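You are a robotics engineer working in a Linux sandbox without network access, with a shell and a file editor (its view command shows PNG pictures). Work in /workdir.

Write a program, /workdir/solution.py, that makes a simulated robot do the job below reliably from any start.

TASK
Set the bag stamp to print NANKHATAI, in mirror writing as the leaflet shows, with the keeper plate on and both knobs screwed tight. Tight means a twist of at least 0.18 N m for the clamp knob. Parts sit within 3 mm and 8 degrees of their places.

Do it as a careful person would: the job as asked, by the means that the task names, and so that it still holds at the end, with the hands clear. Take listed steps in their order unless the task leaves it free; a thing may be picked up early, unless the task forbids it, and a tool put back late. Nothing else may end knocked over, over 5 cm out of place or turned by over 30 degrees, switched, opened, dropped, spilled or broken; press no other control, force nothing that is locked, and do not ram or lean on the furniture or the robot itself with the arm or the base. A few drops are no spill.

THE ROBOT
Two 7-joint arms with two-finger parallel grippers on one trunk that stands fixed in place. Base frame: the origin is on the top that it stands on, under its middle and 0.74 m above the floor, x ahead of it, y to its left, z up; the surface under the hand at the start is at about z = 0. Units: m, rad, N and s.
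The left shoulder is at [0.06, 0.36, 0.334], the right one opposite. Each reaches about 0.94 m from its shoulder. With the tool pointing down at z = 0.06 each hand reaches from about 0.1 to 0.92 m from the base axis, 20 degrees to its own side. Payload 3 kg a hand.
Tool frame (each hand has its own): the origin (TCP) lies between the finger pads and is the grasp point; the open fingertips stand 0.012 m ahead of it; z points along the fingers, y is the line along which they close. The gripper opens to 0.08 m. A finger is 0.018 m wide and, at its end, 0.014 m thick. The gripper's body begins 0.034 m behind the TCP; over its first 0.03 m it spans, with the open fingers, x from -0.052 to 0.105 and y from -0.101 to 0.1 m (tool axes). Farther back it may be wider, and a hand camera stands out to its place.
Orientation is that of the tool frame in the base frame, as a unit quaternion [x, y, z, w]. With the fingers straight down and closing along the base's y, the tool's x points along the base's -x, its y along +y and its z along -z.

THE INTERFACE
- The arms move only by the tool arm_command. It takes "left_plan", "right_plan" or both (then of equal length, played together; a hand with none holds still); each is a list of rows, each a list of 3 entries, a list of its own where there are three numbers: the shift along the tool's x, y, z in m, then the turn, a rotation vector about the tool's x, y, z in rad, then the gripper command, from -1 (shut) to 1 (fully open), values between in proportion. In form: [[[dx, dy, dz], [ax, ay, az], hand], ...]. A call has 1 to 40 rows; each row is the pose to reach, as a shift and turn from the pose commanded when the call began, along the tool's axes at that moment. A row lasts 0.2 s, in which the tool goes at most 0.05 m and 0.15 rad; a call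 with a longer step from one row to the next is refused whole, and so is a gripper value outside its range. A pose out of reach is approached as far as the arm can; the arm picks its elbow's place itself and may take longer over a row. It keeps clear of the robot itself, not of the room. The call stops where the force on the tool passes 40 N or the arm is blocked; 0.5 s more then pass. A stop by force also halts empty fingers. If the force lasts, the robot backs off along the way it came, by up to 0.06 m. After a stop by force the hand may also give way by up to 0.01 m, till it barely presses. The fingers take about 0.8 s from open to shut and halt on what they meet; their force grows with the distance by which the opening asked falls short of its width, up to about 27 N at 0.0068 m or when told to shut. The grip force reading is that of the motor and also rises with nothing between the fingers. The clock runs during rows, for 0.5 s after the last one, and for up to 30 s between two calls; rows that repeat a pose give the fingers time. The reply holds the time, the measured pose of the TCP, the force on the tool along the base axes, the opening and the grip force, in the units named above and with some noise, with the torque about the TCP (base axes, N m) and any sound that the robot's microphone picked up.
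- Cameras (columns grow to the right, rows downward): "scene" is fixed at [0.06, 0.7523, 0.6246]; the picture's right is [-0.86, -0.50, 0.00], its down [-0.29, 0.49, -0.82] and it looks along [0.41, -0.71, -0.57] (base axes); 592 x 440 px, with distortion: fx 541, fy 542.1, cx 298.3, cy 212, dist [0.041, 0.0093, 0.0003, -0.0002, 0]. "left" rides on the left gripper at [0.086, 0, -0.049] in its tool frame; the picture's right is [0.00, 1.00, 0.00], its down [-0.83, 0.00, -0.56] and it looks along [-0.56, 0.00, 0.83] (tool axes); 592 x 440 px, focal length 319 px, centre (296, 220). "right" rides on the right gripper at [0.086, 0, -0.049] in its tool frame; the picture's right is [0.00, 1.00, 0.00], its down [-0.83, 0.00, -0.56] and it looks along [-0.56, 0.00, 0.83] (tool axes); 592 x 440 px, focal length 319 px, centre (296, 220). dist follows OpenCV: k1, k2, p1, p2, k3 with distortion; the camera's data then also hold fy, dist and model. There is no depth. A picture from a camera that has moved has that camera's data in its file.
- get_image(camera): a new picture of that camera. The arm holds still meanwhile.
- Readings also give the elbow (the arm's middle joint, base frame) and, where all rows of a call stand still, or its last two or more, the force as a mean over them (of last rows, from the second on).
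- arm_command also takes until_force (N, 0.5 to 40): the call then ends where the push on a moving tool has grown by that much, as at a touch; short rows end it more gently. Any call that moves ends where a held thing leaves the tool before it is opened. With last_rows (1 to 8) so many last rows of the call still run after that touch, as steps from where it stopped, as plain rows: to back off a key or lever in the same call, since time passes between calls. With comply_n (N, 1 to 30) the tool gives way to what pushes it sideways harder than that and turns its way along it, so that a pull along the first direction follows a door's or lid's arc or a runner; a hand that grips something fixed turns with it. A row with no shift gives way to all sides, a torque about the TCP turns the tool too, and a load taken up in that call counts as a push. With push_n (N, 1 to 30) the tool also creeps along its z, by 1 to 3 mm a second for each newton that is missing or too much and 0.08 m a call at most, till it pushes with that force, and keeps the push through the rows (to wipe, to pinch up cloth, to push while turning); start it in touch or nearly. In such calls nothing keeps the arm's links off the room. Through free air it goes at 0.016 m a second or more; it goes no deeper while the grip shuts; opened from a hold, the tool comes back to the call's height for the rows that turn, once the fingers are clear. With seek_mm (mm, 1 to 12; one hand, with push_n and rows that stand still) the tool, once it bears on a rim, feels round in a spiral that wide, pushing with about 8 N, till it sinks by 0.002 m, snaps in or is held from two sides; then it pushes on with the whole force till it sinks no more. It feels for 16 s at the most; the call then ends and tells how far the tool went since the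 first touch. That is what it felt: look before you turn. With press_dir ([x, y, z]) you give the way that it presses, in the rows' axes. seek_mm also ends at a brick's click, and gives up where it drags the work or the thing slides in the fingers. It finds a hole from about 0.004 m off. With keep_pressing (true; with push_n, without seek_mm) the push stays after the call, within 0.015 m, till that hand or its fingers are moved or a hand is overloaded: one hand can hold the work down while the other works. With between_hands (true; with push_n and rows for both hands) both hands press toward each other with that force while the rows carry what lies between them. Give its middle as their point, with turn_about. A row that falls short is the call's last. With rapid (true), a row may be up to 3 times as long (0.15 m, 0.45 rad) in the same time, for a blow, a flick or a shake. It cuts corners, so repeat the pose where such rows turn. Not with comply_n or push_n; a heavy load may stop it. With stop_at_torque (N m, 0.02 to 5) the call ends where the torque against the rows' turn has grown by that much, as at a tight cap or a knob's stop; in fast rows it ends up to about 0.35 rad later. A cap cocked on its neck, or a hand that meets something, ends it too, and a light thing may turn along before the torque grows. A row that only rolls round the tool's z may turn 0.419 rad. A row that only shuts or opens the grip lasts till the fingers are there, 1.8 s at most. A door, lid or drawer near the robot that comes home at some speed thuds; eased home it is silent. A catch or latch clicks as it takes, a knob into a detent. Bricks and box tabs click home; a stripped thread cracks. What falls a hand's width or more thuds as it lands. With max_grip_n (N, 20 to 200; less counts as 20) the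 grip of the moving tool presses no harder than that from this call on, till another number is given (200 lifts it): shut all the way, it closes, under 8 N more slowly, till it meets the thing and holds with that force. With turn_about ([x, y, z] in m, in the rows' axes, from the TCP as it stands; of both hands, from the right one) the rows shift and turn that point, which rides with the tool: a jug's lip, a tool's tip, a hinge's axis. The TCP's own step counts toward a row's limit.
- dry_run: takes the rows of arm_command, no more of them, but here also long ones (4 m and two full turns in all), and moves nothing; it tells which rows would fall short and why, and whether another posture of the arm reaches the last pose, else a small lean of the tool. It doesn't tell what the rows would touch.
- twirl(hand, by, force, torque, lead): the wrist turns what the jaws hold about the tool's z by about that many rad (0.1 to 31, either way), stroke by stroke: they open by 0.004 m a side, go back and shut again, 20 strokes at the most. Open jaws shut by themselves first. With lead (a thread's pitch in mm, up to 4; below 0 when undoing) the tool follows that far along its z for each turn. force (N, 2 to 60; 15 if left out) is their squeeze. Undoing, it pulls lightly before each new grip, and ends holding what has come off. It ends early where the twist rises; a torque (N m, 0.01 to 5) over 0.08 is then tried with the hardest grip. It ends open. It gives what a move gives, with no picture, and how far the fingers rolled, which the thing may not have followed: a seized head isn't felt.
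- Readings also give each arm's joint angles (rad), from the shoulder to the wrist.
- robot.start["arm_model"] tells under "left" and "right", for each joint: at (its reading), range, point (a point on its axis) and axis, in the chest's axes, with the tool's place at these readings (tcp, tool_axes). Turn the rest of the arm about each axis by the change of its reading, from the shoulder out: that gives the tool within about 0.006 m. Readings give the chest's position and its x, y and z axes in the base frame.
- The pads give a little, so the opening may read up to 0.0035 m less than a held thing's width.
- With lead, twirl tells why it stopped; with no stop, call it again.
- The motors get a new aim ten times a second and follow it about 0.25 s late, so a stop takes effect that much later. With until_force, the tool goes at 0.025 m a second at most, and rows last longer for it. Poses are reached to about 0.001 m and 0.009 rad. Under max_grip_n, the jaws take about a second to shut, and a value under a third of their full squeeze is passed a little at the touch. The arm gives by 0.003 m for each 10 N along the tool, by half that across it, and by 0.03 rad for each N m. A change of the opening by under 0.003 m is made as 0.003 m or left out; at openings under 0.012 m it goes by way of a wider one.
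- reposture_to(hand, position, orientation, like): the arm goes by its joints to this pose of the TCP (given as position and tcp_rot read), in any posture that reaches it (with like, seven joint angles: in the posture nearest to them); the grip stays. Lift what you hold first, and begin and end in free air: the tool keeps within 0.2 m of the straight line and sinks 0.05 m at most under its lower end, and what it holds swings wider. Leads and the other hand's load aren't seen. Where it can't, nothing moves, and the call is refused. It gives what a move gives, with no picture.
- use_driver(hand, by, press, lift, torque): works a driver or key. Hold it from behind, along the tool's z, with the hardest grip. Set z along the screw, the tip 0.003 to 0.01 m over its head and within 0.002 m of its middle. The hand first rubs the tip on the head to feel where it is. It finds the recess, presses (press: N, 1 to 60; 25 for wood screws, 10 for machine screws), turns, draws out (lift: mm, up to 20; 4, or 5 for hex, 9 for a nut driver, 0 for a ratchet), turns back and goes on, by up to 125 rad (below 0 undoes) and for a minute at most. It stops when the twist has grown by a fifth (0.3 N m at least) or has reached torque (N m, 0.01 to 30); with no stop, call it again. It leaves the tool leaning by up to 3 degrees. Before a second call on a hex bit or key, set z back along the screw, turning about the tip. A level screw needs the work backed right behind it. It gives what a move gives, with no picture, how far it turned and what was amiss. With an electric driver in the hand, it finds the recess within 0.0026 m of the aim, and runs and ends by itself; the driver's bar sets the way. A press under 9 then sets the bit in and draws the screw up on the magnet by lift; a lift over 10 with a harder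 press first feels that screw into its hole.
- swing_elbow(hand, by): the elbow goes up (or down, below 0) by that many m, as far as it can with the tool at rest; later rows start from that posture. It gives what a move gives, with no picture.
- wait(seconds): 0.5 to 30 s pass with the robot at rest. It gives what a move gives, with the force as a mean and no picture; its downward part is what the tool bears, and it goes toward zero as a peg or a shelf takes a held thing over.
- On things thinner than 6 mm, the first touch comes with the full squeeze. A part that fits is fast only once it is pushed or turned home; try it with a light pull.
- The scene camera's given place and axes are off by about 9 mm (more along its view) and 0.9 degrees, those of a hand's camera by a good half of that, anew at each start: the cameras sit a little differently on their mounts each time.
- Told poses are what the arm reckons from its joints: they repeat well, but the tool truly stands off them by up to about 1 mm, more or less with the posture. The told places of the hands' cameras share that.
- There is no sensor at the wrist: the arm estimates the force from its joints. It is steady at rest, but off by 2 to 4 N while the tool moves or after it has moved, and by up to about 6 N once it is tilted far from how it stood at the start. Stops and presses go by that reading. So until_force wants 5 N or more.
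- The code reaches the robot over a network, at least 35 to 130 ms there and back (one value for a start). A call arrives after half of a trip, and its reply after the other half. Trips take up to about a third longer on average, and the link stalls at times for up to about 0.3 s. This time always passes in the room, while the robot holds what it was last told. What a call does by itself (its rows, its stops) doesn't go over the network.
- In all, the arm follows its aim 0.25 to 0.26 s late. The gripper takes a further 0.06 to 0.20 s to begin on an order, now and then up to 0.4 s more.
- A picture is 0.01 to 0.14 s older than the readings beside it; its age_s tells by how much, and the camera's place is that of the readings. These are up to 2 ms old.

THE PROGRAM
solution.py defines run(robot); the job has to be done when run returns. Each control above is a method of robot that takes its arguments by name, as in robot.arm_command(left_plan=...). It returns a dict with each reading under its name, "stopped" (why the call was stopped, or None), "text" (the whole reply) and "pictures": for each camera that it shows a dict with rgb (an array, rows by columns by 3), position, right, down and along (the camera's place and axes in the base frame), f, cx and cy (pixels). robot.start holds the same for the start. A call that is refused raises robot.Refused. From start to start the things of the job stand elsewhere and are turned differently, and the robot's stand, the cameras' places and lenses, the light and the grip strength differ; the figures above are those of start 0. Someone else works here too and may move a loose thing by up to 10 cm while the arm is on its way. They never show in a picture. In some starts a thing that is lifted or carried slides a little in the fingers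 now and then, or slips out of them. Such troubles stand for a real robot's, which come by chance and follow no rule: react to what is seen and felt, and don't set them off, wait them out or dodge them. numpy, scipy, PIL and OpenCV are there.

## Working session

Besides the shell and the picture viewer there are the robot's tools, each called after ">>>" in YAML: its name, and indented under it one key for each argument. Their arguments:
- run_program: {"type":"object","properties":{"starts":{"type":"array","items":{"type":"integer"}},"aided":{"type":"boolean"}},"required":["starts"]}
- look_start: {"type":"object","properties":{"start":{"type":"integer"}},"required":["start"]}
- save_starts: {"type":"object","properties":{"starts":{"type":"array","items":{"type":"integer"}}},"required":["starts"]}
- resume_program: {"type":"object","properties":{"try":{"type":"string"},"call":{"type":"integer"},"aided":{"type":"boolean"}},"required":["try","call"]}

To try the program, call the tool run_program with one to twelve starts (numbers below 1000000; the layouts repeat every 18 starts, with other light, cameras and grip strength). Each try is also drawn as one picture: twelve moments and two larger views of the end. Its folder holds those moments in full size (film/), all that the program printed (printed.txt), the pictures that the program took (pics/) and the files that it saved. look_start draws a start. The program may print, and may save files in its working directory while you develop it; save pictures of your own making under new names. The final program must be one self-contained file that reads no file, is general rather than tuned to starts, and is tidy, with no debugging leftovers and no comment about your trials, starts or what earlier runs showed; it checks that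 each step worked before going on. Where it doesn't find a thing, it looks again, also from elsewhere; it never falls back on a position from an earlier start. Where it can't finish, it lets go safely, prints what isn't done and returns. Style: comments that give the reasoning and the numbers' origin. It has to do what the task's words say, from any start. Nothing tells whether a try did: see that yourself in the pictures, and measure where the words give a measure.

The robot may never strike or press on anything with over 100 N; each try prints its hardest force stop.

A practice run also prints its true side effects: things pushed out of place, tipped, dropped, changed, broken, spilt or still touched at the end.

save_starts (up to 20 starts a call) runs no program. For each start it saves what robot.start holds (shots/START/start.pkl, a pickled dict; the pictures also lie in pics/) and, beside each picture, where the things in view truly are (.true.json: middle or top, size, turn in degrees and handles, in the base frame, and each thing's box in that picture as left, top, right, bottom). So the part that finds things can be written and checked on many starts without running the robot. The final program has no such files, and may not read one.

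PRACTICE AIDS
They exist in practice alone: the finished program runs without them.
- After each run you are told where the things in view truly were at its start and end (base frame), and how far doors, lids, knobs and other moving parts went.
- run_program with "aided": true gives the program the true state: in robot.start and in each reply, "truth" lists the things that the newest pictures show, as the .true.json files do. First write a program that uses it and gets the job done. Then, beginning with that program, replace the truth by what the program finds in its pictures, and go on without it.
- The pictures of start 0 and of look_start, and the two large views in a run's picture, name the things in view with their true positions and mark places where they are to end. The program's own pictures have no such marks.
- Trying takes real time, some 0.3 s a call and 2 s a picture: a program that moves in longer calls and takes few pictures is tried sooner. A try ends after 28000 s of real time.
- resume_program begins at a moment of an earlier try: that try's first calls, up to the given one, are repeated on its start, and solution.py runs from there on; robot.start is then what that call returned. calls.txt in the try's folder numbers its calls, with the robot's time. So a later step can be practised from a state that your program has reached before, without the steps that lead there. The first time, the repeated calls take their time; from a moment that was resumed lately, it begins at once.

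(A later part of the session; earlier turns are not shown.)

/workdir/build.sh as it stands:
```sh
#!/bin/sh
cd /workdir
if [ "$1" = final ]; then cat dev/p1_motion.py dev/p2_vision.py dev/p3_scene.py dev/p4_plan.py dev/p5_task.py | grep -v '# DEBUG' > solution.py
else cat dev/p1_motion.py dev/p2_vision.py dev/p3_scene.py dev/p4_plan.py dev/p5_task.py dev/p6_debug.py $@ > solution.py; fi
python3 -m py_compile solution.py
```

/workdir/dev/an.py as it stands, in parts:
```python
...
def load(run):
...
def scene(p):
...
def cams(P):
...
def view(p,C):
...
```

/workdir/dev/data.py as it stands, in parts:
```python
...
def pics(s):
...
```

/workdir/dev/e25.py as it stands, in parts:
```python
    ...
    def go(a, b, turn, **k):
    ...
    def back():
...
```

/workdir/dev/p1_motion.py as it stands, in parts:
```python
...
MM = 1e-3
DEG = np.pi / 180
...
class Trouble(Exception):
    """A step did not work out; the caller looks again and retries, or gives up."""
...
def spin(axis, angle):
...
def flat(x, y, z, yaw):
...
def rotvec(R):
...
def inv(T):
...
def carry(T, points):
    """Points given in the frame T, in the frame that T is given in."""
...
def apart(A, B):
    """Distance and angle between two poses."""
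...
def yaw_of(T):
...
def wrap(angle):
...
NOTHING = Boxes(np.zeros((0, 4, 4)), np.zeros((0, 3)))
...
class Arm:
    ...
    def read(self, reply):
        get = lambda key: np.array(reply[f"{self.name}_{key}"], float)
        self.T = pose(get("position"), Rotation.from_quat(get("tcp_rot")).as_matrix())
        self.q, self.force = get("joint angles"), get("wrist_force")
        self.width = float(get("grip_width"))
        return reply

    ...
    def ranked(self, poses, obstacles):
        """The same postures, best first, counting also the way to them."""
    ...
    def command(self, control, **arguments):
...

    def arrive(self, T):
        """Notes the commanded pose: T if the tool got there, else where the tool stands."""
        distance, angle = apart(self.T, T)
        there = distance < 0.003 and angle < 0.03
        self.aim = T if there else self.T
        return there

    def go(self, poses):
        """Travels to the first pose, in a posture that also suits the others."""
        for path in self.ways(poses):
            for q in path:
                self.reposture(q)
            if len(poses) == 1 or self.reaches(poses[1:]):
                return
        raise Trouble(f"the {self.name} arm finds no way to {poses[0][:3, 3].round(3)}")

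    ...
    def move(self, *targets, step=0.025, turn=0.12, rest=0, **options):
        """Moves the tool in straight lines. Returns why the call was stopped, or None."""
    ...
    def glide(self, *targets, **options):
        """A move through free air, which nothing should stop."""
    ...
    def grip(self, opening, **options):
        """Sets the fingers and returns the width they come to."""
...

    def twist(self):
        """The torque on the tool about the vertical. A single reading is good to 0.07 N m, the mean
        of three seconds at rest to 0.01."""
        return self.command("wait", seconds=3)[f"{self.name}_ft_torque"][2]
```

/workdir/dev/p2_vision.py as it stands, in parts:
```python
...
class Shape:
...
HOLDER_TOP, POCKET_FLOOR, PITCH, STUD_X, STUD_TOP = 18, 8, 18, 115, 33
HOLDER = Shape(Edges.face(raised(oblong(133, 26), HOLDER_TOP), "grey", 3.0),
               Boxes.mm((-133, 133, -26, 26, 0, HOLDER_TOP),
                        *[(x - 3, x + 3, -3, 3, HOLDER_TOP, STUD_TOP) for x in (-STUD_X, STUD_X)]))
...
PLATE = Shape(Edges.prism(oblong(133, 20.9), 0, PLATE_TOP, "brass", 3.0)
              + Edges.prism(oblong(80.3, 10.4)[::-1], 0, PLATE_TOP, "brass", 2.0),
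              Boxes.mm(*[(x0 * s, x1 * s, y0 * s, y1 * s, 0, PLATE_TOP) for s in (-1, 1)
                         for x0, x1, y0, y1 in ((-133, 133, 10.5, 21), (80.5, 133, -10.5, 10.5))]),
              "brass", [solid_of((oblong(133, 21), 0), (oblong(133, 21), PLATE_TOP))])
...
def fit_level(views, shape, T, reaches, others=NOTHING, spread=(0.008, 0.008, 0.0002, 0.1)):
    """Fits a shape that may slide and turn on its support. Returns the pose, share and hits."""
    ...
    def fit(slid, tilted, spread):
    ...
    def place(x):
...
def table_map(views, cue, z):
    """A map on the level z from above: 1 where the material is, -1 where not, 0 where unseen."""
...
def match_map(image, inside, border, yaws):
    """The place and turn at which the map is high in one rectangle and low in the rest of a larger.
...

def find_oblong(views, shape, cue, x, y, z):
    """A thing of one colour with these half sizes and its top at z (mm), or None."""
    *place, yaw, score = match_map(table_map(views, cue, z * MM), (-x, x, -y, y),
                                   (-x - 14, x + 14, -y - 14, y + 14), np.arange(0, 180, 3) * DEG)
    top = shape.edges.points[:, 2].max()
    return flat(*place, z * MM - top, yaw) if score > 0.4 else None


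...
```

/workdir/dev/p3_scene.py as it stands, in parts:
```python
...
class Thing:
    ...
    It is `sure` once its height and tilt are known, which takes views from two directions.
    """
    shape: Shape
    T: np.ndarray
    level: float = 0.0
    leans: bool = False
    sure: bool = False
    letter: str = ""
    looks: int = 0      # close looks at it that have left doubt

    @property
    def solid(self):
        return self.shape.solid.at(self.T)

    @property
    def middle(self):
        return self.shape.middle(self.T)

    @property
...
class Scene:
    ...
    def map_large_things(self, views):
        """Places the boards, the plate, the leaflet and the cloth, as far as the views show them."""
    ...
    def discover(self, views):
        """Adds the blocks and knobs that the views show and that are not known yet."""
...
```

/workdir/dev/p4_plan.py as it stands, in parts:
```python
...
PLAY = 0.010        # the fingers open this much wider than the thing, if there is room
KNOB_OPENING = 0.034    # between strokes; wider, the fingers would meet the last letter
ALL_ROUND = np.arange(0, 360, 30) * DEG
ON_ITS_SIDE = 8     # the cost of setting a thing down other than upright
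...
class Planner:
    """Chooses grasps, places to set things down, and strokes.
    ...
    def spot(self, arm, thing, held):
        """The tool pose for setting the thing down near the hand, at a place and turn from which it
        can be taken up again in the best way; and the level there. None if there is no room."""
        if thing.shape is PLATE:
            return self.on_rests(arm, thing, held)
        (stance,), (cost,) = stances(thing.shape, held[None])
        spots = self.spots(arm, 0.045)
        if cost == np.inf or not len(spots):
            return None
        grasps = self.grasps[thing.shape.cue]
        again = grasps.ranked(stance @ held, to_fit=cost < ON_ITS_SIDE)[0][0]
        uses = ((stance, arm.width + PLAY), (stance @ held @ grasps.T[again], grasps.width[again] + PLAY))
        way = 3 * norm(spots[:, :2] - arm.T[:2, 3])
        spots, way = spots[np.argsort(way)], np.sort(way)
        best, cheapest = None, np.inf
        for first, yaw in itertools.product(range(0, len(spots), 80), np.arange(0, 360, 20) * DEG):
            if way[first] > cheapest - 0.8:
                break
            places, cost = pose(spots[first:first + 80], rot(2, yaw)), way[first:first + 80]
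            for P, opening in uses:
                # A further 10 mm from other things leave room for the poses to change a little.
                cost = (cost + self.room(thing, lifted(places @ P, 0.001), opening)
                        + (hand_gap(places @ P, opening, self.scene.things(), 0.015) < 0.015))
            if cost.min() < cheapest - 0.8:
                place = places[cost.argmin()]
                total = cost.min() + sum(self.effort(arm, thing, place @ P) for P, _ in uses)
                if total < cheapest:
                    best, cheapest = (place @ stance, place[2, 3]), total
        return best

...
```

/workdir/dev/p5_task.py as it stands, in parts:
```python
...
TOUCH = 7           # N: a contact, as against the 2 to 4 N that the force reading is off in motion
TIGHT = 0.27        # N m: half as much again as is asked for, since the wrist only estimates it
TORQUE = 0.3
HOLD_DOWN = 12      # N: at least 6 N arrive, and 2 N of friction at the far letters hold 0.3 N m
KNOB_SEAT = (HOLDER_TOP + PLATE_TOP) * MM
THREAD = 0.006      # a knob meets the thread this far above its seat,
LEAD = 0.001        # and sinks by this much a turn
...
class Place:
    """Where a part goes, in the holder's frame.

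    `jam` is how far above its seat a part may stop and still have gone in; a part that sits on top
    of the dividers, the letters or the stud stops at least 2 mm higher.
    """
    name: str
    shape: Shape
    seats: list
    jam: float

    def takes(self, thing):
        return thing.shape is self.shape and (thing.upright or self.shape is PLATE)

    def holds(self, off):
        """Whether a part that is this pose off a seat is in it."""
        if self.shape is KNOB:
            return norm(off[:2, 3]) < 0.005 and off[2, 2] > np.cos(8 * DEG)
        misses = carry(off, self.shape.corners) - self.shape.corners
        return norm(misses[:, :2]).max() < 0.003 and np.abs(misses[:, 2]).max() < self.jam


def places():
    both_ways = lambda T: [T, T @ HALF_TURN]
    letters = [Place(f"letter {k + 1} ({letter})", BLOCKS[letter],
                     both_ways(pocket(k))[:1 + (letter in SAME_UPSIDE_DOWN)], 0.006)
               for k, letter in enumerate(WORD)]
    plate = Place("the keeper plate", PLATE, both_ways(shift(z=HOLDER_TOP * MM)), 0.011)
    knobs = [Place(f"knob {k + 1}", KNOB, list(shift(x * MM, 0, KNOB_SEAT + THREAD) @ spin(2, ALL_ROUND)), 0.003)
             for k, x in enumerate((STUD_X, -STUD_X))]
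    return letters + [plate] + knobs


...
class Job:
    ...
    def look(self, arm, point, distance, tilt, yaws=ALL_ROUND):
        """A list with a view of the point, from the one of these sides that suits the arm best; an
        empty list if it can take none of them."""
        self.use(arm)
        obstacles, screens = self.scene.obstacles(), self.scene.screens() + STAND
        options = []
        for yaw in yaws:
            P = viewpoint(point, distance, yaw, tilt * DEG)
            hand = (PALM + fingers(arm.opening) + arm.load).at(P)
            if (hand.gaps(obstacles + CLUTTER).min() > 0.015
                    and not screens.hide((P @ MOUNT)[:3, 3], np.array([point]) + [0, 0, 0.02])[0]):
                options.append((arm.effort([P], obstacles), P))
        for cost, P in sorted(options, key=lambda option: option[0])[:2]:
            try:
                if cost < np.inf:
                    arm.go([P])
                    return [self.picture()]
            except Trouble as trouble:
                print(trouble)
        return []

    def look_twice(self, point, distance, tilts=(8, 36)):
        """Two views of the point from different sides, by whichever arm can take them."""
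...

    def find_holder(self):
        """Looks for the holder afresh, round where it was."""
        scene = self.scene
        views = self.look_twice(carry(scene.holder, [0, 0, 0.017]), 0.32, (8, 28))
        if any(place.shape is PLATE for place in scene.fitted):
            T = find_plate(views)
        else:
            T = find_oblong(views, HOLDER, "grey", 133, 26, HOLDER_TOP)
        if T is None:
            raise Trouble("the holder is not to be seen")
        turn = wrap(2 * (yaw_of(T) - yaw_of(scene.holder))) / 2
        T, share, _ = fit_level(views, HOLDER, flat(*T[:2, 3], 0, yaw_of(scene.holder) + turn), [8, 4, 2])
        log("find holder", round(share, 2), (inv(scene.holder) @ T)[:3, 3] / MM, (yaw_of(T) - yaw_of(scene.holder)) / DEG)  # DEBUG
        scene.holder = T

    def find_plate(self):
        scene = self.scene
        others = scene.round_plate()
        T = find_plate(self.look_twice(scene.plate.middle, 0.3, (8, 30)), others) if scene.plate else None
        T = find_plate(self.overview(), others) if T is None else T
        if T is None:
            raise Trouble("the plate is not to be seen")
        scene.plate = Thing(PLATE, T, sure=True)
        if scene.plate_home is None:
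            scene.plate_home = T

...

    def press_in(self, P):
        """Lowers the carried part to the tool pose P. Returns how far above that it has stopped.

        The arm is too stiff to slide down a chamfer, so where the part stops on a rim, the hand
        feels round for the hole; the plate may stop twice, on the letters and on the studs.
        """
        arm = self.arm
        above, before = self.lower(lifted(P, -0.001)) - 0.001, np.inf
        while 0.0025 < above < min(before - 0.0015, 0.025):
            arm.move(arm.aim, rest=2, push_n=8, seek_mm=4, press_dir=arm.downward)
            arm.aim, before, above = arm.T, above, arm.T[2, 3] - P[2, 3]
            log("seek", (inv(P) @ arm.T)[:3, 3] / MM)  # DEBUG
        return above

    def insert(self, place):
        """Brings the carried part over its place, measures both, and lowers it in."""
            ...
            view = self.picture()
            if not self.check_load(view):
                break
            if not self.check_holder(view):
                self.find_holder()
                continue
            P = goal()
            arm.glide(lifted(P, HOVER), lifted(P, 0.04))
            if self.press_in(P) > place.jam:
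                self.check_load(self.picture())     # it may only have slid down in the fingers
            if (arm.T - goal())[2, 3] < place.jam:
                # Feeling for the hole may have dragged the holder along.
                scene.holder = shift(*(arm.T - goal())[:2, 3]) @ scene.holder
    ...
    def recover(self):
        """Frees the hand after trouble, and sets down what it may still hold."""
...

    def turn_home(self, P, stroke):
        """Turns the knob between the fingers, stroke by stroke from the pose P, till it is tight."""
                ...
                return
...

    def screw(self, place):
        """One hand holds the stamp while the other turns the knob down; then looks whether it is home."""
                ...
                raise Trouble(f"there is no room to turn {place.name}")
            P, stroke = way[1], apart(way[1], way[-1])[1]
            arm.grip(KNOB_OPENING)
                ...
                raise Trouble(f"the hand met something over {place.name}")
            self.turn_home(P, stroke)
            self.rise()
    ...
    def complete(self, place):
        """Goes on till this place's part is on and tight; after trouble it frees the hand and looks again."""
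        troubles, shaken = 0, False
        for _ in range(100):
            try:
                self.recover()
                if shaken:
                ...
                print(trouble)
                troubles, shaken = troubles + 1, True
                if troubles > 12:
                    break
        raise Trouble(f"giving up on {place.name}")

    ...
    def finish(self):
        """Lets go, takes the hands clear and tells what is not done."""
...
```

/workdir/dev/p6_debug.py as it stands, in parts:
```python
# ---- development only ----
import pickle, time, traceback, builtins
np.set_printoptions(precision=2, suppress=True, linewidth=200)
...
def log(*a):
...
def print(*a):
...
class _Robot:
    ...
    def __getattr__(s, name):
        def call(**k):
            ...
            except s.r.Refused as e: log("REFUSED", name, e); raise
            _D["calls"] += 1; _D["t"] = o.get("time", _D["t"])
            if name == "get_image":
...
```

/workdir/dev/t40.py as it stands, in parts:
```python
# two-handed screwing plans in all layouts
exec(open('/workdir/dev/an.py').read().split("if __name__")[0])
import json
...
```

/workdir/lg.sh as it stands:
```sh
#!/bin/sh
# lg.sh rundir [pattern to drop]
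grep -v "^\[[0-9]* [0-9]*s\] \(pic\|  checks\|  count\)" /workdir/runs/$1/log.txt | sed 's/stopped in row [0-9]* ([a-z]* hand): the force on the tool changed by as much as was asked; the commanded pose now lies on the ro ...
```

```bash
cd /workdir
cat > /tmp/ed.py <<'EOF'
import sys; sys.path.insert(0,'/workdir/dev'); from sub import *
cut(5,'    def turn_home(self, P, stroke):','    def screw(self, place):','''    def stroke(self, P, angle, **options):
        """Grips the knob at the pose P, turns by the angle, lets go and turns back. Returns how far
        the hand has turned, and whether the twist has stopped it."""
        arm = self.arm
        if abs(arm.grip(0) - 0.025) > 0.003:
            raise Trouble("the fingers didn't shut on the knob as they should")
        stopped = arm.move(P @ spin(2, angle), turn=0.3, **options)
        rolled = rotvec(inv(P) @ arm.T)[2]
        arm.grip(KNOB_OPENING)
        arm.glide(P @ spin(2, rolled), P, turn=0.4)
        log("stroke", round(rolled, 2), stopped and stopped[:60])  # DEBUG
        return max(rolled, 0.1), "torque" in (stopped or "")

    def turn_home(self, knob, P, angle):
        """Turns the knob down its thread, stroke by stroke, till the twist shows that it is tight."""
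        seated = 2 * np.pi * THREAD / LEAD
        most, tight = max(knob.turned, seated) + 4 * np.pi, False
        # Before the thread is used up, a twist only comes from the hand pulling sideways.
        while not (tight and knob.turned > seated - 0.5):
            if knob.turned > most:
                raise Trouble("the knob turns on and on")
            rolled, tight = self.stroke(P, angle, stop_at_torque=TIGHT)
            knob.turned += rolled
        # After a stop the hand swings back a little and eases the knob. So the last strokes have
        # none; the fingers slip at about 0.3 N m, which keeps the thread safe.
        for _ in range(round(150 * DEG / angle + 0.3)):
            self.stroke(P, angle)

''')
sub(5,'self.turn_home(P, stroke)','self.turn_home(knob, P, angle)')
sub(5,'P, stroke = way[1]','P, angle = way[1]')
sub(5,'''TIGHT = 0.27        # N m: half as much again as is asked for, since the wrist only estimates it
TORQUE = 0.3
''','''TIGHT = 0.27        # N m: half as much again as is asked for, since the wrist only estimates it
PATIENCE = 2200     # s: over twice what the job takes with a few mishaps
''')
sub(3,'''    looks: int = 0      # close looks at it that have left doubt
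''','''    looks: int = 0      # close looks at it that have left doubt
    turned: float = 0   # how far a knob has been turned on its stud
''')
cut(1,'''
    def twist(self):''',None,'')
cut(1,'    def arrive(self, T):','    def go(self, poses):','''    def arrive(self, T):
        """Notes the commanded pose: T if the tool gets there, else where the tool stands."""
        there = lambda: np.less(apart(self.T, T), (0.003, 0.03)).all()
        if not there():
            self.command("wait", seconds=1)     # it may only be late
        self.aim = T if there() else self.T
        return there()

''')
sub(1,'''        self.width = float(get("grip_width"))
''','''        self.width, self.time = float(get("grip_width")), reply["time"]
''')
sub(5,'''        for _ in range(100):
            try:
                self.recover()''','''        while troubles < 12 and self.arm.time < PATIENCE and next(moves) < 60:
            try:
                self.recover()''')
sub(5,'''                troubles, shaken = troubles + 1, True
                if troubles > 12:
                    break
''','''                troubles, shaken = troubles + 1, True
''')
sub(5,'''        troubles, shaken = 0, False
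''','''        moves, troubles, shaken = itertools.count(), 0, False
''')
EOF
python3 /tmp/ed.py && ./build.sh; ./lg.sh 022_start8 | sed -n '1,/keeper plate is on/p' | grep -v " new \| held \| holder " | cut -c1-190 | tail -62
```

```text
[64 100s] calibrated left 6 0.9791847354726799 [-3.96 -1.03 -7.03] [-0.04 -0.03  0.19] [ 356.61 -198.24] -15.299411171518324
[108 193s] take block N [0.32 0.14 0.02] left c1.4 w19/29 tilt -0 roll 0 at [ 0.  0. 26.] low 22.0
[116 205s] lower None above -0.2 [-0.3  0.   0.9]
[125 217s] lower None above 0.7 [0.5 0.5 2. ]
[129 220s] letter 1 (N) is on
[129 220s] take block A [0.32 0.07 0.02] left c1.3 w19/29 tilt -0 roll 0 at [-4.  0. 26.] low 22.0
[137 231s] lower None above 0.1 [-0.1  0.2  0.8]
[146 242s] lower TOUCH above 8.9 [-0.9  1.1  0.4]
[147 245s] seek [ 0.27  0.44 -0.09]
[151 248s] letter 2 (A) is on
[151 248s] take block N [ 0.48 -0.01  0.01] left c2.3 w19/29 tilt 6 roll 0 at [ 6.  0. 26.] low 13.1
[157 258s] PRINT there is no room to take the block N that way
[165 274s] take block N [ 0.48 -0.01  0.01] left c7.9 w19/29 tilt 45 roll 0 at [ 8.  0. 28.] low 13.2
[175 295s] lower None above 0.2 [ 1.  -0.5 -0.6]
[186 313s] lower None above 1.0 [ 2.5 -0.7  2.4]
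[190 317s] letter 3 (N) is on
[190 317s] take block K [0.23 0.07 0.02] left c2.0 w19/29 tilt -0 roll -0 at [-4.  0. 26.] low 22.0
[199 329s] lower None above 0.2 [0.2 0.9 0.9]
[208 341s] lower TOUCH above 9.2 [0.4 0.7 1. ]
[209 344s] seek [ 0.4   0.3  -0.39]
[213 347s] letter 4 (K) is on
[213 347s] take block H [0.38 0.04 0.02] left c1.2 w19/29 tilt -0 roll -0 at [-4.  0. 26.] low 22.0
[221 358s] lower None above -0.2 [-0.2  0.2  1.2]
[230 369s] lower None above 1.4 [-1.7  1.8  1.5]
[234 373s] letter 5 (H) is on
[234 373s] take block A [0.25 0.18 0.02] left c2.2 w19/29 tilt 0 roll 0 at [-4.  0. 26.] low 22.0
[243 386s] lower None above 0.1 [-0.4 -0.3  0.8]
[254 402s] lower TOUCH above 1.4 [-0.4  0.6  1.1]
[258 406s] letter 6 (A) is on
[258 406s] take block T [0.29 0.01 0.02] left c1.1 w19/29 tilt 0 roll 0 at [-4.  0. 26.] low 22.0
[266 420s] lower None above -0.3 [ 0.4 -0.2  0. ]
[275 436s] lower TOUCH above 1.0 [-2.   0.2  0.5]
[279 440s] letter 7 (T) is on
[279 440s] take block [0.43 0.24 0.01] left c4.7 w19/29 tilt -30 roll 0 at [-10.   0.  26.] low 2.1
[288 454s] lower None above -0.2 [-1.5  0.9 -0.9]
[292 458s] put down block [0.43 0.27 0.03] tilt 58.003309805364275
[299 471s] lower TOUCH above 2.3 [-2.1  0.9 -2. ]
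[303 475s] take block A [0.43 0.26 0.01] left c1.7 w19/29 tilt 0 roll -0 at [-4.  0. 26.] low 14.0
[312 486s] lower None above 0.1 [0.1 0.4 1.2]
[321 499s] lower TOUCH above 8.6 [ 0.4  0.7 -0.1]
[322 517s] SHORT (np.float64(0.007711031059462799), np.float64(0.010138268438500126)) [ 1.1   0.63  0.05  2.03 -0.06  0.48  0.92] ['time: 516.7', 'left_grip_width: 0.0184', 'left_gripper_for
[322 517s] seek [ 0.23 -0.42  0.11]
[324 520s] SHORT (np.float64(0.0038756350496928593), np.float64(0.012545167106259662)) [ 1.09  0.55  0.06  2.05 -0.06  0.55  0.93] ['time: 519.5', 'left_grip_width: 0.0264', 'left_gripper_fo
[326 521s] letter 8 (A) is on
[326 521s] take block [0.31 0.25 0.01] left c5.4 w19/29 tilt -30 roll -0 at [-10.   0.  26.] low 2.1
[336 536s] lower None above -0.1 [-1.1 -0.4 -1.8]
[338 538s] PRINT the fingers didn't shut on the block as they should
[353 570s]   gone ['block@[310. 248.   7.] t90? ']
[353 570s] take block [0.38 0.28 0.01] left c4.8 w19/29 tilt -30 roll 0 at [-10.   0.  26.] low 2.1
[361 580s] lower None above 0.1 [-1.2  0.1 -0.8]
[365 584s] put down block [0.48 0.28 0.03] tilt 58.004499932833774
[373 600s] lower TOUCH above 4.1 [-0.5  0.8 -0.6]
[377 604s] take block I [0.47 0.29 0.01] left c1.4 w19/29 tilt -0 roll 0 at [ 4. -0. 26.] low 14.0
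[386 614s] lower None above -0.0 [0.  0.9 1.2]
[395 627s] lower None above 0.8 [0.  0.6 2.9]
[399 631s] letter 9 (I) is on
[407 645s] take plate [ 0.36 -0.41  0.02] right c2.2 w42/52 tilt 0 roll -0 at [14. -0.  7.] low 16.2
[415 654s] lower None above 0.3 [-0.6 -1.1  1.8]
[424 666s] lower TOUCH above 4.5 [ 0.1 -1.1 -1.9]
[425 670s] STOPPED arm_command stopped in row 3 (right hand): the force on the tool passed its limit at 40 N (the readings are from after the stop); the commanded pose is now the measured on
[425 670s] seek [-1.19 -1.69 -3.7 ]
[429 674s] the keeper plate is on
```

```bash
cd /workdir; ./lg.sh 022_start12 | sed -n '/2 (A) is on/,/3 (N) is on/p' | grep -v " held \| holder " | cut -c1-190
```

```text
[168 270s] letter 2 (A) is on
[168 270s] take block [0.47 0.15 0.01] left c4.8 w19/29 tilt -30 roll 0 at [-10.   0.  26.] low 2.1
[174 278s] PRINT there is no room to take the block that way
[182 294s] take block [0.31 0.35 0.01] left c6.2 w14/24 tilt -32 roll -0 at [ 0.  8. 24.] low 1.9
[191 311s] lower None above 0.1 [1.1 0.6 0.6]
[195 315s] put down block [0.42 0.45 0.03] tilt 57.00931001275553
[202 330s] lower TOUCH above 3.4 [1.7 0.9 2.1]
[212 344s]   new  block H@[422. 443.  13.] t0 < h t0 e[-0.6  0.4 -0.5]> 
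[212 344s] take block [0.19 0.13 0.01] left c6.9 w14/24 tilt -32 roll -0 at [ 0.  8. 24.] low 1.9
[213 346s] PRINT the left arm finds no way to [0.18 0.14 0.07]
[220 365s] take block [0.48 0.15 0.01] left c7.3 w19/29 tilt -24 roll 0 at [-10.   0.  26.] low 2.4
[230 384s] lower None above -0.3 [ 0.7  0.1 -0.7]
[234 388s] put down block [0.49 0.21 0.03] tilt 60.08189299202595
[243 403s] lower None above 0.6 [ 0.3  1.7 -0.2]
[247 407s] take block [0.19 0.13 0.01] left c9.9 w14/24 tilt -32 roll -0 at [ 0.  8. 24.] low 1.9
[248 408s] PRINT the left arm finds no way to [0.18 0.14 0.07]
[255 426s] take block [0.19 0.13 0.01] left c10.8 w14/24 tilt -1 roll 0 at [-0.  6. 10.] low 5.7
[263 440s]   new  block E@[266. 185.  21.] t0? < e t0 e[ 0.5 -0.1 -0.5]> 
[266 445s] lower None above -0.4 [1.9 0.3 1.2]
[270 449s] put down block [0.2  0.07 0.02] tilt -1.6806561127237116
[277 466s] lower TOUCH above 3.0 [-0.3  0.3  1. ]
[289 484s]   new  block E@[265. 185.  21.] t0 < e t0 e[-0.4 -0.2 -0.5]> 
[289 484s] take block [0.2  0.06 0.01] left c5.2 w14/24 tilt -32 roll 0 at [ 0.  8. 24.] low 1.9
[297 495s] lower None above -0.2 [0.8 1.2 0.4]
[301 499s] put down block [0.22 0.05 0.03] tilt 59.02957558684915
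[308 513s] lower None above 0.9 [1.4 2.9 3.9]
[312 517s] take block [0.2  0.24 0.01] left c11.0 w24/34 tilt -3 roll -0 at [-10.   0.  10.] low 4.5
[322 532s] lower None above 0.3 [1.6 1.7 0.2]
[326 536s] put down block [0.33 0.36 0.02] tilt -3.849524183029665
[333 552s] lower TOUCH above 3.1 [ 1.1 -0.7  1. ]
[337 556s] take block [0.34 0.37 0.01] left c4.5 w19/29 tilt -30 roll -0 at [-10.   0.  26.] low 2.1
[346 569s] lower None above -0.0 [ 0.8  1.8 -0.5]
[350 573s] put down block [0.45 0.37 0.03] tilt 59.05229995766893
[357 587s] lower TOUCH above 3.5 [1.8 1.9 0.7]
[361 591s] take block N [0.44 0.37 0.01] left c1.7 w19/29 tilt 0 roll -0 at [-4.  0. 26.] low 14.0
[371 605s] lower None above -0.0 [1.1 1.  1.7]
[380 620s] lower None above 2.0 [0.2 3.5 4.9]
[384 624s] letter 3 (N) is on
```

```bash
cd /workdir; export OMP_NUM_THREADS=1; sed -n 1,40p dev/an.py; grep -n "not to be seen" -B6 runs/022_start12/log.txt | grep "pic\|PRINT" | head -8;  grep -n "not to be seen" -B6 runs/022_start8/log.txt | grep "pic\|PRINT" | head -6; grep "find holder" runs/022_start*/log.txt | cut -c1-110
```

```text
# analysis helpers: load a run's picture stream, rebuild scenes, draw overlays
import sys,time,pickle,glob; sys.path.insert(0,'/workdir/dev')
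from mont import mont
for f in ('p1_motion','p2_vision','p3_scene','p4_plan','p5_task'): exec(compile(open(f'/workdir/dev/{f}.py').read(),f,'exec'))
np.set_printoptions(precision=2,suppress=True,linewidth=190)
def log(*a): print(*a)
SH={**BLOCKS,'blank':BLANK,'knob':KNOB,'plate':PLATE}; PL={p.name:p for p in places()}
def load(run):
    out=[]
    with open(f'/workdir/runs/{run}/pics.pkl','rb') as f:
        while 1:
            try: out.append(pickle.load(f))
            except EOFError: return out
def unpack(t): return t and Thing(SH[t[0]],*t[1:])
def scene(p):
    st=p['state']; sc=Scene()
    for k,v in st['large'].items(): setattr(sc,k,v)
    sc.cloth=Boxes(*st['boxes']['cloth'])
    sc.plate=unpack(st['plate']); sc.loose=[unpack(t) for t in st['loose']]; sc.fitted={PL[k]:unpack(t) for k,t in st['fitted'].items()}
    return sc
def cams(P):
    out={}
    for k,(m,w) in P[-1]['state']['cams'].items(): out[k]=Camera(); out[k].mount,out[k].wood=m,w
    return out
def view(p,C):
    p=dict(p); p['rgb']=cv2.imdecode(p['png'],1); v=View(p,C[p['arm']],fingers(p['width'])); v.p=p; return v
def draw(v,items,sc=1,crop=None,size=220):
    im=v.p['rgb'].copy(); o=np.zeros(2)
    if crop is not None:
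        o=np.clip(np.rint(v.project(np.array(crop))-size/2),0,np.maximum(v.size-size,0)).astype(int); im=im[o[1]:o[1]+size,o[0]:o[0]+size]
    im=cv2.resize(im,None,fx=sc,fy=sc,interpolation=cv2.INTER_CUBIC if sc>=1 else cv2.INTER_AREA)
    for shape,T,*col in items:
        e=shape.edges; pts=carry(T,e.points); own=((v.eye-pts)/norm(v.eye-pts)[:,None])@T[:3,:3]
        ok=(np.sum(own*e.normal,1)>.12)&(np.sum(own*e.averted,1)<.08)&(v.depth(pts)>.02)
        for q in v.project(pts[ok]): cv2.circle(im,tuple(np.rint((q-o+.5)*sc-.5).astype(int).tolist()),int(sc>1.5),col[0] if col else (0,255,255),-1)
    return im
def overlay(p,C,sc=1,after=None,**k):
    v=view(p,C); s=scene(after or p); st=p['state']
    items=[(t.shape,t.T,(0,255,255) if t.sure else (255,0,255)) for t in s.loose+[s.plate] if t]
    if s.holder is not None: items+=[(POCKETS,s.holder,(0,255,0))]+[(t.shape,s.holder@t.T,(0,128,255)) for t in s.fitted.values()]
816-[1931 3458s] PRINT the knob turns on and on
817-[1934 3463s] pic 123 look right
818-[1937 3468s] pic 124 look right
819:[1937 3468s] PRINT the holder is not to be seen
820-[1940 3474s] pic 125 look right
821-[1943 3480s] pic 126 look right
822:[1943 3480s] PRINT the holder is not to be seen
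823-[1946 3486s] pic 127 look right
2050-[5706 10515s] PRINT the knob turns on and on
2051-[5709 10518s] pic 116 look right
2052-[5712 10524s] pic 117 look right
2053:[5712 10524s] PRINT the holder is not to be seen
2465-[6938 12855s] PRINT the knob turns on and on
2466-[6941 12858s] pic 124 look right
runs/022_start12/log.txt:[182 294s] find holder 1.0 [-0.06  0.22 -0.17] 0.16963443040794418
runs/022_start12/log.txt:[220 365s] find holder 1.0 [-0.03  0.15 -0.01] 0.009121080785901412
runs/022_start12/log.txt:[255 426s] find holder 1.0 [ 0.03  0.14 -0.01] 0.0154165365744339
runs/022_start12/log.txt:[1094 1878s] find holder 0.91 [-0.    0.41 -0.28] 0.48090804845374496
runs/022_start12/log.txt:[1356 2376s] find holder 0.92 [ 0.45 -9.17 -0.  ] -6.109260858562622
runs/022_start15/log.txt:[413 645s] find holder 1.0 [0.04 0.39 0.06] 0.15654854563556556
runs/022_start15/log.txt:[1106 1901s] find holder 0.82 [-0.48  0.86 -0.16] 0.08643372116394704
runs/022_start3/log.txt:[594 909s] find holder 0.94 [ 0.93 -0.69  0.02] -0.15721394900341043
runs/022_start6/log.txt:[267 416s] find holder 1.0 [-0.19 -0.4   0.  ] -0.09904877043330647
runs/022_start6/log.txt:[472 735s] find holder 1.0 [-0.87 -0.09  0.  ] 0.015784468974482574
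runs/022_start6/log.txt:[484 756s] find holder 1.0 [ 0.12  0.14 -0.08] 0.009560572096016557
runs/022_start6/log.txt:[522 821s] find holder 1.0 [-0.68 -0.35  0.12] -0.013174224809582222
runs/022_start6/log.txt:[825 1391s] find holder 0.91 [-0.42 -0.57 -0.2 ] -0.5191857060706576
runs/022_start6/log.txt:[1131 2027s] find holder 0.91 [-0.31  1.34  0.2 ] -0.6249193087298482
runs/022_start6/log.txt:[1377 2554s] find holder 0.91 [-0.35  1.97  0.06] -1.0892772638424901
runs/022_start8/log.txt:[165 274s] find holder 1.0 [0.02 0.84 0.4 ] -0.28918174577363154
runs/022_start8/log.txt:[346 554s] find holder 1.0 [-0.12  0.36  0.31] -0.326686060220335
runs/022_start8/log.txt:[1028 1713s] find holder 0.92 [-0.29 -0.3   0.11] 0.2792969328524017
runs/022_start8/log.txt:[2775 4959s] find holder 0.92 [-0.62 -0.9   0.22] 0.21868226883252068
runs/022_start8/log.txt:[3576 6436s] find holder 0.91 [1.83 0.87 0.19] -0.2569638433108248
runs/022_start8/log.txt:[4893 8932s] find holder 0.91 [0.77 0.47 0.16] -0.2719519311621813
runs/022_start8/log.txt:[5718 10537s] find holder 0.91 [1.06 0.97 0.15] -0.7652432702529562
```

```bash
cd /workdir; export OMP_NUM_THREADS=1; cat > dev/t46.py <<'EOF'
exec(open('/workdir/dev/an.py').read().split("if __name__")[0])
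for run,idx in (('022_start12',[(123,124),(125,126),(111,112)]),('022_start8',[(116,117),(124,125),(110,111)])):
    P=load(run); C=cams(P)
    for pair in idx:
        V=[view(P[i],C) for i in pair]; sc=scene(P[pair[0]])
        m=match_map(table_map(V,"brass",.022),(-133,133,-21,21),(-147,147,-35,35),np.arange(0,180,3)*DEG)
        m2=match_map(table_map(V,"grey",.018),(-133,133,-26,26),(-147,147,-40,40),np.arange(0,180,3)*DEG)
        both=np.maximum.reduce([table_map(V,c,.02) for c in ("brass","grey","red","pale")])
        m3=match_map(both,(-133,133,-26,26),(-147,147,-40,40),np.arange(0,180,3)*DEG)
        print(run,pair,np.array(m),np.array(m2),np.array(m3),sc.holder[:2,3],yaw_of(sc.holder),fit_level(V,HOLDER,sc.holder,[8,4,2])[1:])
cv2.imwrite('/workdir/v/a.png',np.hstack([P[i]['rgb'] if 'rgb' in P[i] else cv2.imdecode(P[i]['png'],1) for i in (124,125)])[:,:,::-1])
EOF
python3 dev/t46.py
```

```text
022_start12 (123, 124) [ 0.3  -0.07  2.62  0.39] [ 0.54 -0.12  1.52  0.45] [ 0.3  -0.07  2.62  0.53] [ 0.3  -0.07] -0.5594642461742875 (0.9056603773584906, 384)
022_start12 (125, 126) [ 0.3  -0.07  2.62  0.39] [ 0.54 -0.11  1.52  0.45] [ 0.3  -0.07  2.62  0.53] [ 0.3  -0.07] -0.5594642461742875 (0.9056603773584906, 384)
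022_start12 (111, 112) [ 0.3  -0.07  2.57  0.44] [ 0.54 -0.13  1.52  0.47] [ 0.3  -0.07  2.57  0.56] [ 0.3  -0.06] -0.45082989570014986 (0.9150943396226415, 388)
022_start8 (116, 117) [ 0.36 -0.2   2.88  0.4 ] [ 0.54 -0.26  1.52  0.54] [ 0.36 -0.2   2.88  0.54] [ 0.36 -0.2 ] -0.2629356437429629 (0.9040767386091128, 377)
022_start8 (124, 125) [ 0.37 -0.2   2.88  0.39] [ 0.54 -0.26  1.52  0.54] [ 0.36 -0.2   2.88  0.52] [ 0.36 -0.2 ] -0.2709286023809532 (0.9069212410501193, 380)
022_start8 (110, 111) [ 0.36 -0.2   2.88  0.42] [ 0.54 -0.27  1.52  0.53] [ 0.36 -0.2   2.88  0.55] [ 0.36 -0.2 ] -0.26356715531999 (0.9064748201438849, 378)
```

View /workdir/v/a.png

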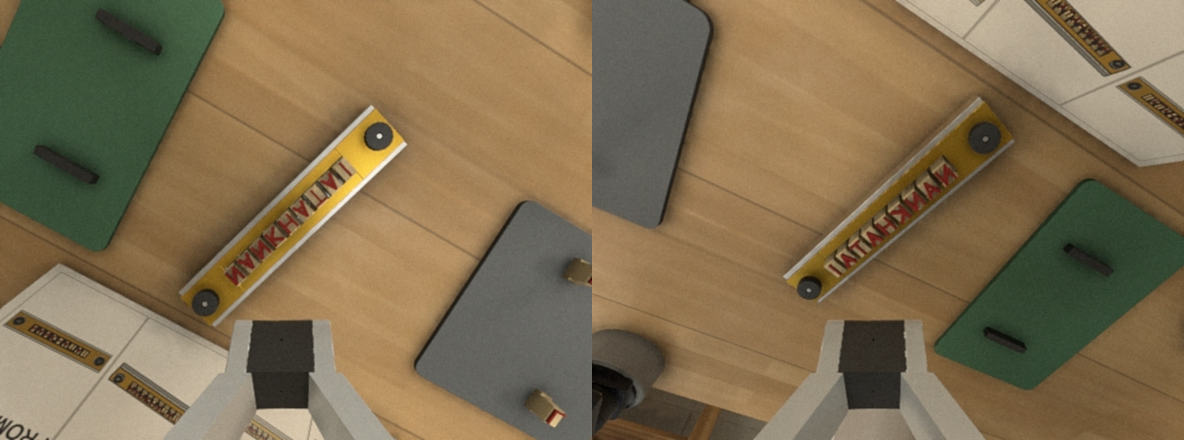

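```bash
cd /workdir; export OMP_NUM_THREADS=1; cat > /tmp/ed.py <<'EOF'
import sys; sys.path.insert(0,'/workdir/dev'); from sub import *
cut(5,'    def find_holder(self):','    def find_plate(self):','''    def find_holder(self):
        """Looks for the holder afresh, round where it was."""
        scene = self.scene
        views = self.look_twice(carry(scene.holder, [0, 0, 0.017]), 0.32, (8, 28))
        if not views:
            raise Trouble("the holder can't be looked at")
        if any(place.shape is PLATE for place in scene.fitted):
            T = find_oblong(views, PLATE, "brass", 133, 21, 22, least=0.25)     # partly covered
        else:
            T = find_oblong(views, HOLDER, "grey", 133, 26, HOLDER_TOP)
        yaw, starts = yaw_of(scene.holder), [scene.holder]
        if T is not None:
            starts.append(flat(*T[:2, 3], 0, yaw + wrap(2 * (yaw_of(T) - yaw)) / 2))
        T, share, _ = max((fit_level(views, HOLDER, T, [8, 4, 2]) for T in starts), key=lambda fit: fit[2])
        log("find holder", round(share, 2), (inv(scene.holder) @ T)[:3, 3] / MM, (yaw_of(T) - yaw_of(scene.holder)) / DEG)  # DEBUG
        if share < 0.3:
            raise Trouble("the holder is not to be seen")
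        scene.holder = T

''')
sub(2,'def find_oblong(views, shape, cue, x, y, z):','def find_oblong(views, shape, cue, x, y, z, least=0.4):')
sub(2,'''    return flat(*place, z * MM - top, yaw) if score > 0.4 else None''','''    return flat(*place, z * MM - top, yaw) if score > least else None''')
sub(5,'    def press_in(self, P):','    def press_in(self, P, jam):')
sub(5,'while 0.0025 < above <','while 0.6 * jam < above <')
sub(5,'if self.press_in(P) > place.jam:','if self.press_in(P, place.jam) > place.jam:')
sub(5,'@ spin(2, ALL_ROUND)), 0.003)','@ spin(2, ALL_ROUND)), 0.004)')
sub(5,'''of the dividers, the letters or the stud stops at least 2 mm higher.''','''of the dividers, the letters or the stud stops higher.''')
sub(4,'''        again = grasps.ranked(stance @ held, to_fit=cost < ON_ITS_SIDE)[0][0]
        uses = ((stance, arm.width + PLAY), (stance @ held @ grasps.T[again], grasps.width[again] + PLAY))
''','''        again = grasps.ranked(stance @ held, to_fit=cost < ON_ITS_SIDE)[0][:1]
        uses = [(stance, arm.width + PLAY), *zip(stance @ held @ grasps.T[again], grasps.width[again] + PLAY)]
''')
sub(5,'''    except Trouble as trouble:
        print(trouble)
    job.finish()
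''','''    except Trouble as trouble:
        print(trouble)
    finally:
        job.finish()
''')
sub(6,'''            _D["calls"] += 1;''','''            if _D["calls"] % 100 == 0: log("clock", time.strftime("%H:%M:%S"), "cpu %.0f" % time.process_time(), "rss", resource.getrusage(0).ru_maxrss // 1024)
            _D["calls"] += 1;''')
sub(6,'import pickle, time,','import resource, pickle, time,')
EOF
python3 /tmp/ed.py && ./build.sh; cat > dev/t47.py <<'EOF'
exec(open('/workdir/dev/an.py').read().split("if __name__")[0])
import resource; rss=lambda: resource.getrusage(0).ru_maxrss//1024
print(rss()); 
P=[]
with open('/workdir/runs/022_start12/pics.pkl','rb') as f:
    for i in range(20): P.append(pickle.load(f))
C=cams(P); sc=scene(P[18]); print(rss()); pl=Planner(sc); print(rss())
V=[view(p,C) for p in P[:11]]; print(rss()); sc.loose=[]; sc.cloth=NOTHING; sc.map_large_things(V[:5]); print(rss()); sc.discover(V[:5]); print(rss(),len(sc.loose))
EOF
python3 dev/t47.py; free -m; nproc
```

```text
83
90
241
241
290
290 12
               total        used        free      shared  buff/cache   available
Mem:            3984         353        3472          13         389        3630
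Swap:              0           0           0
1
```

```bash
cd /workdir
nohup sh -c 'for i in $(seq 1 200); do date; free -m | sed -n 2p; uptime; ps -eo rss,pcpu,args --sort=-rss | head -3 | cut -c1-100; sleep 60; done' > /tmp/mon.txt 2>&1 &
```

```text
(no output)
```

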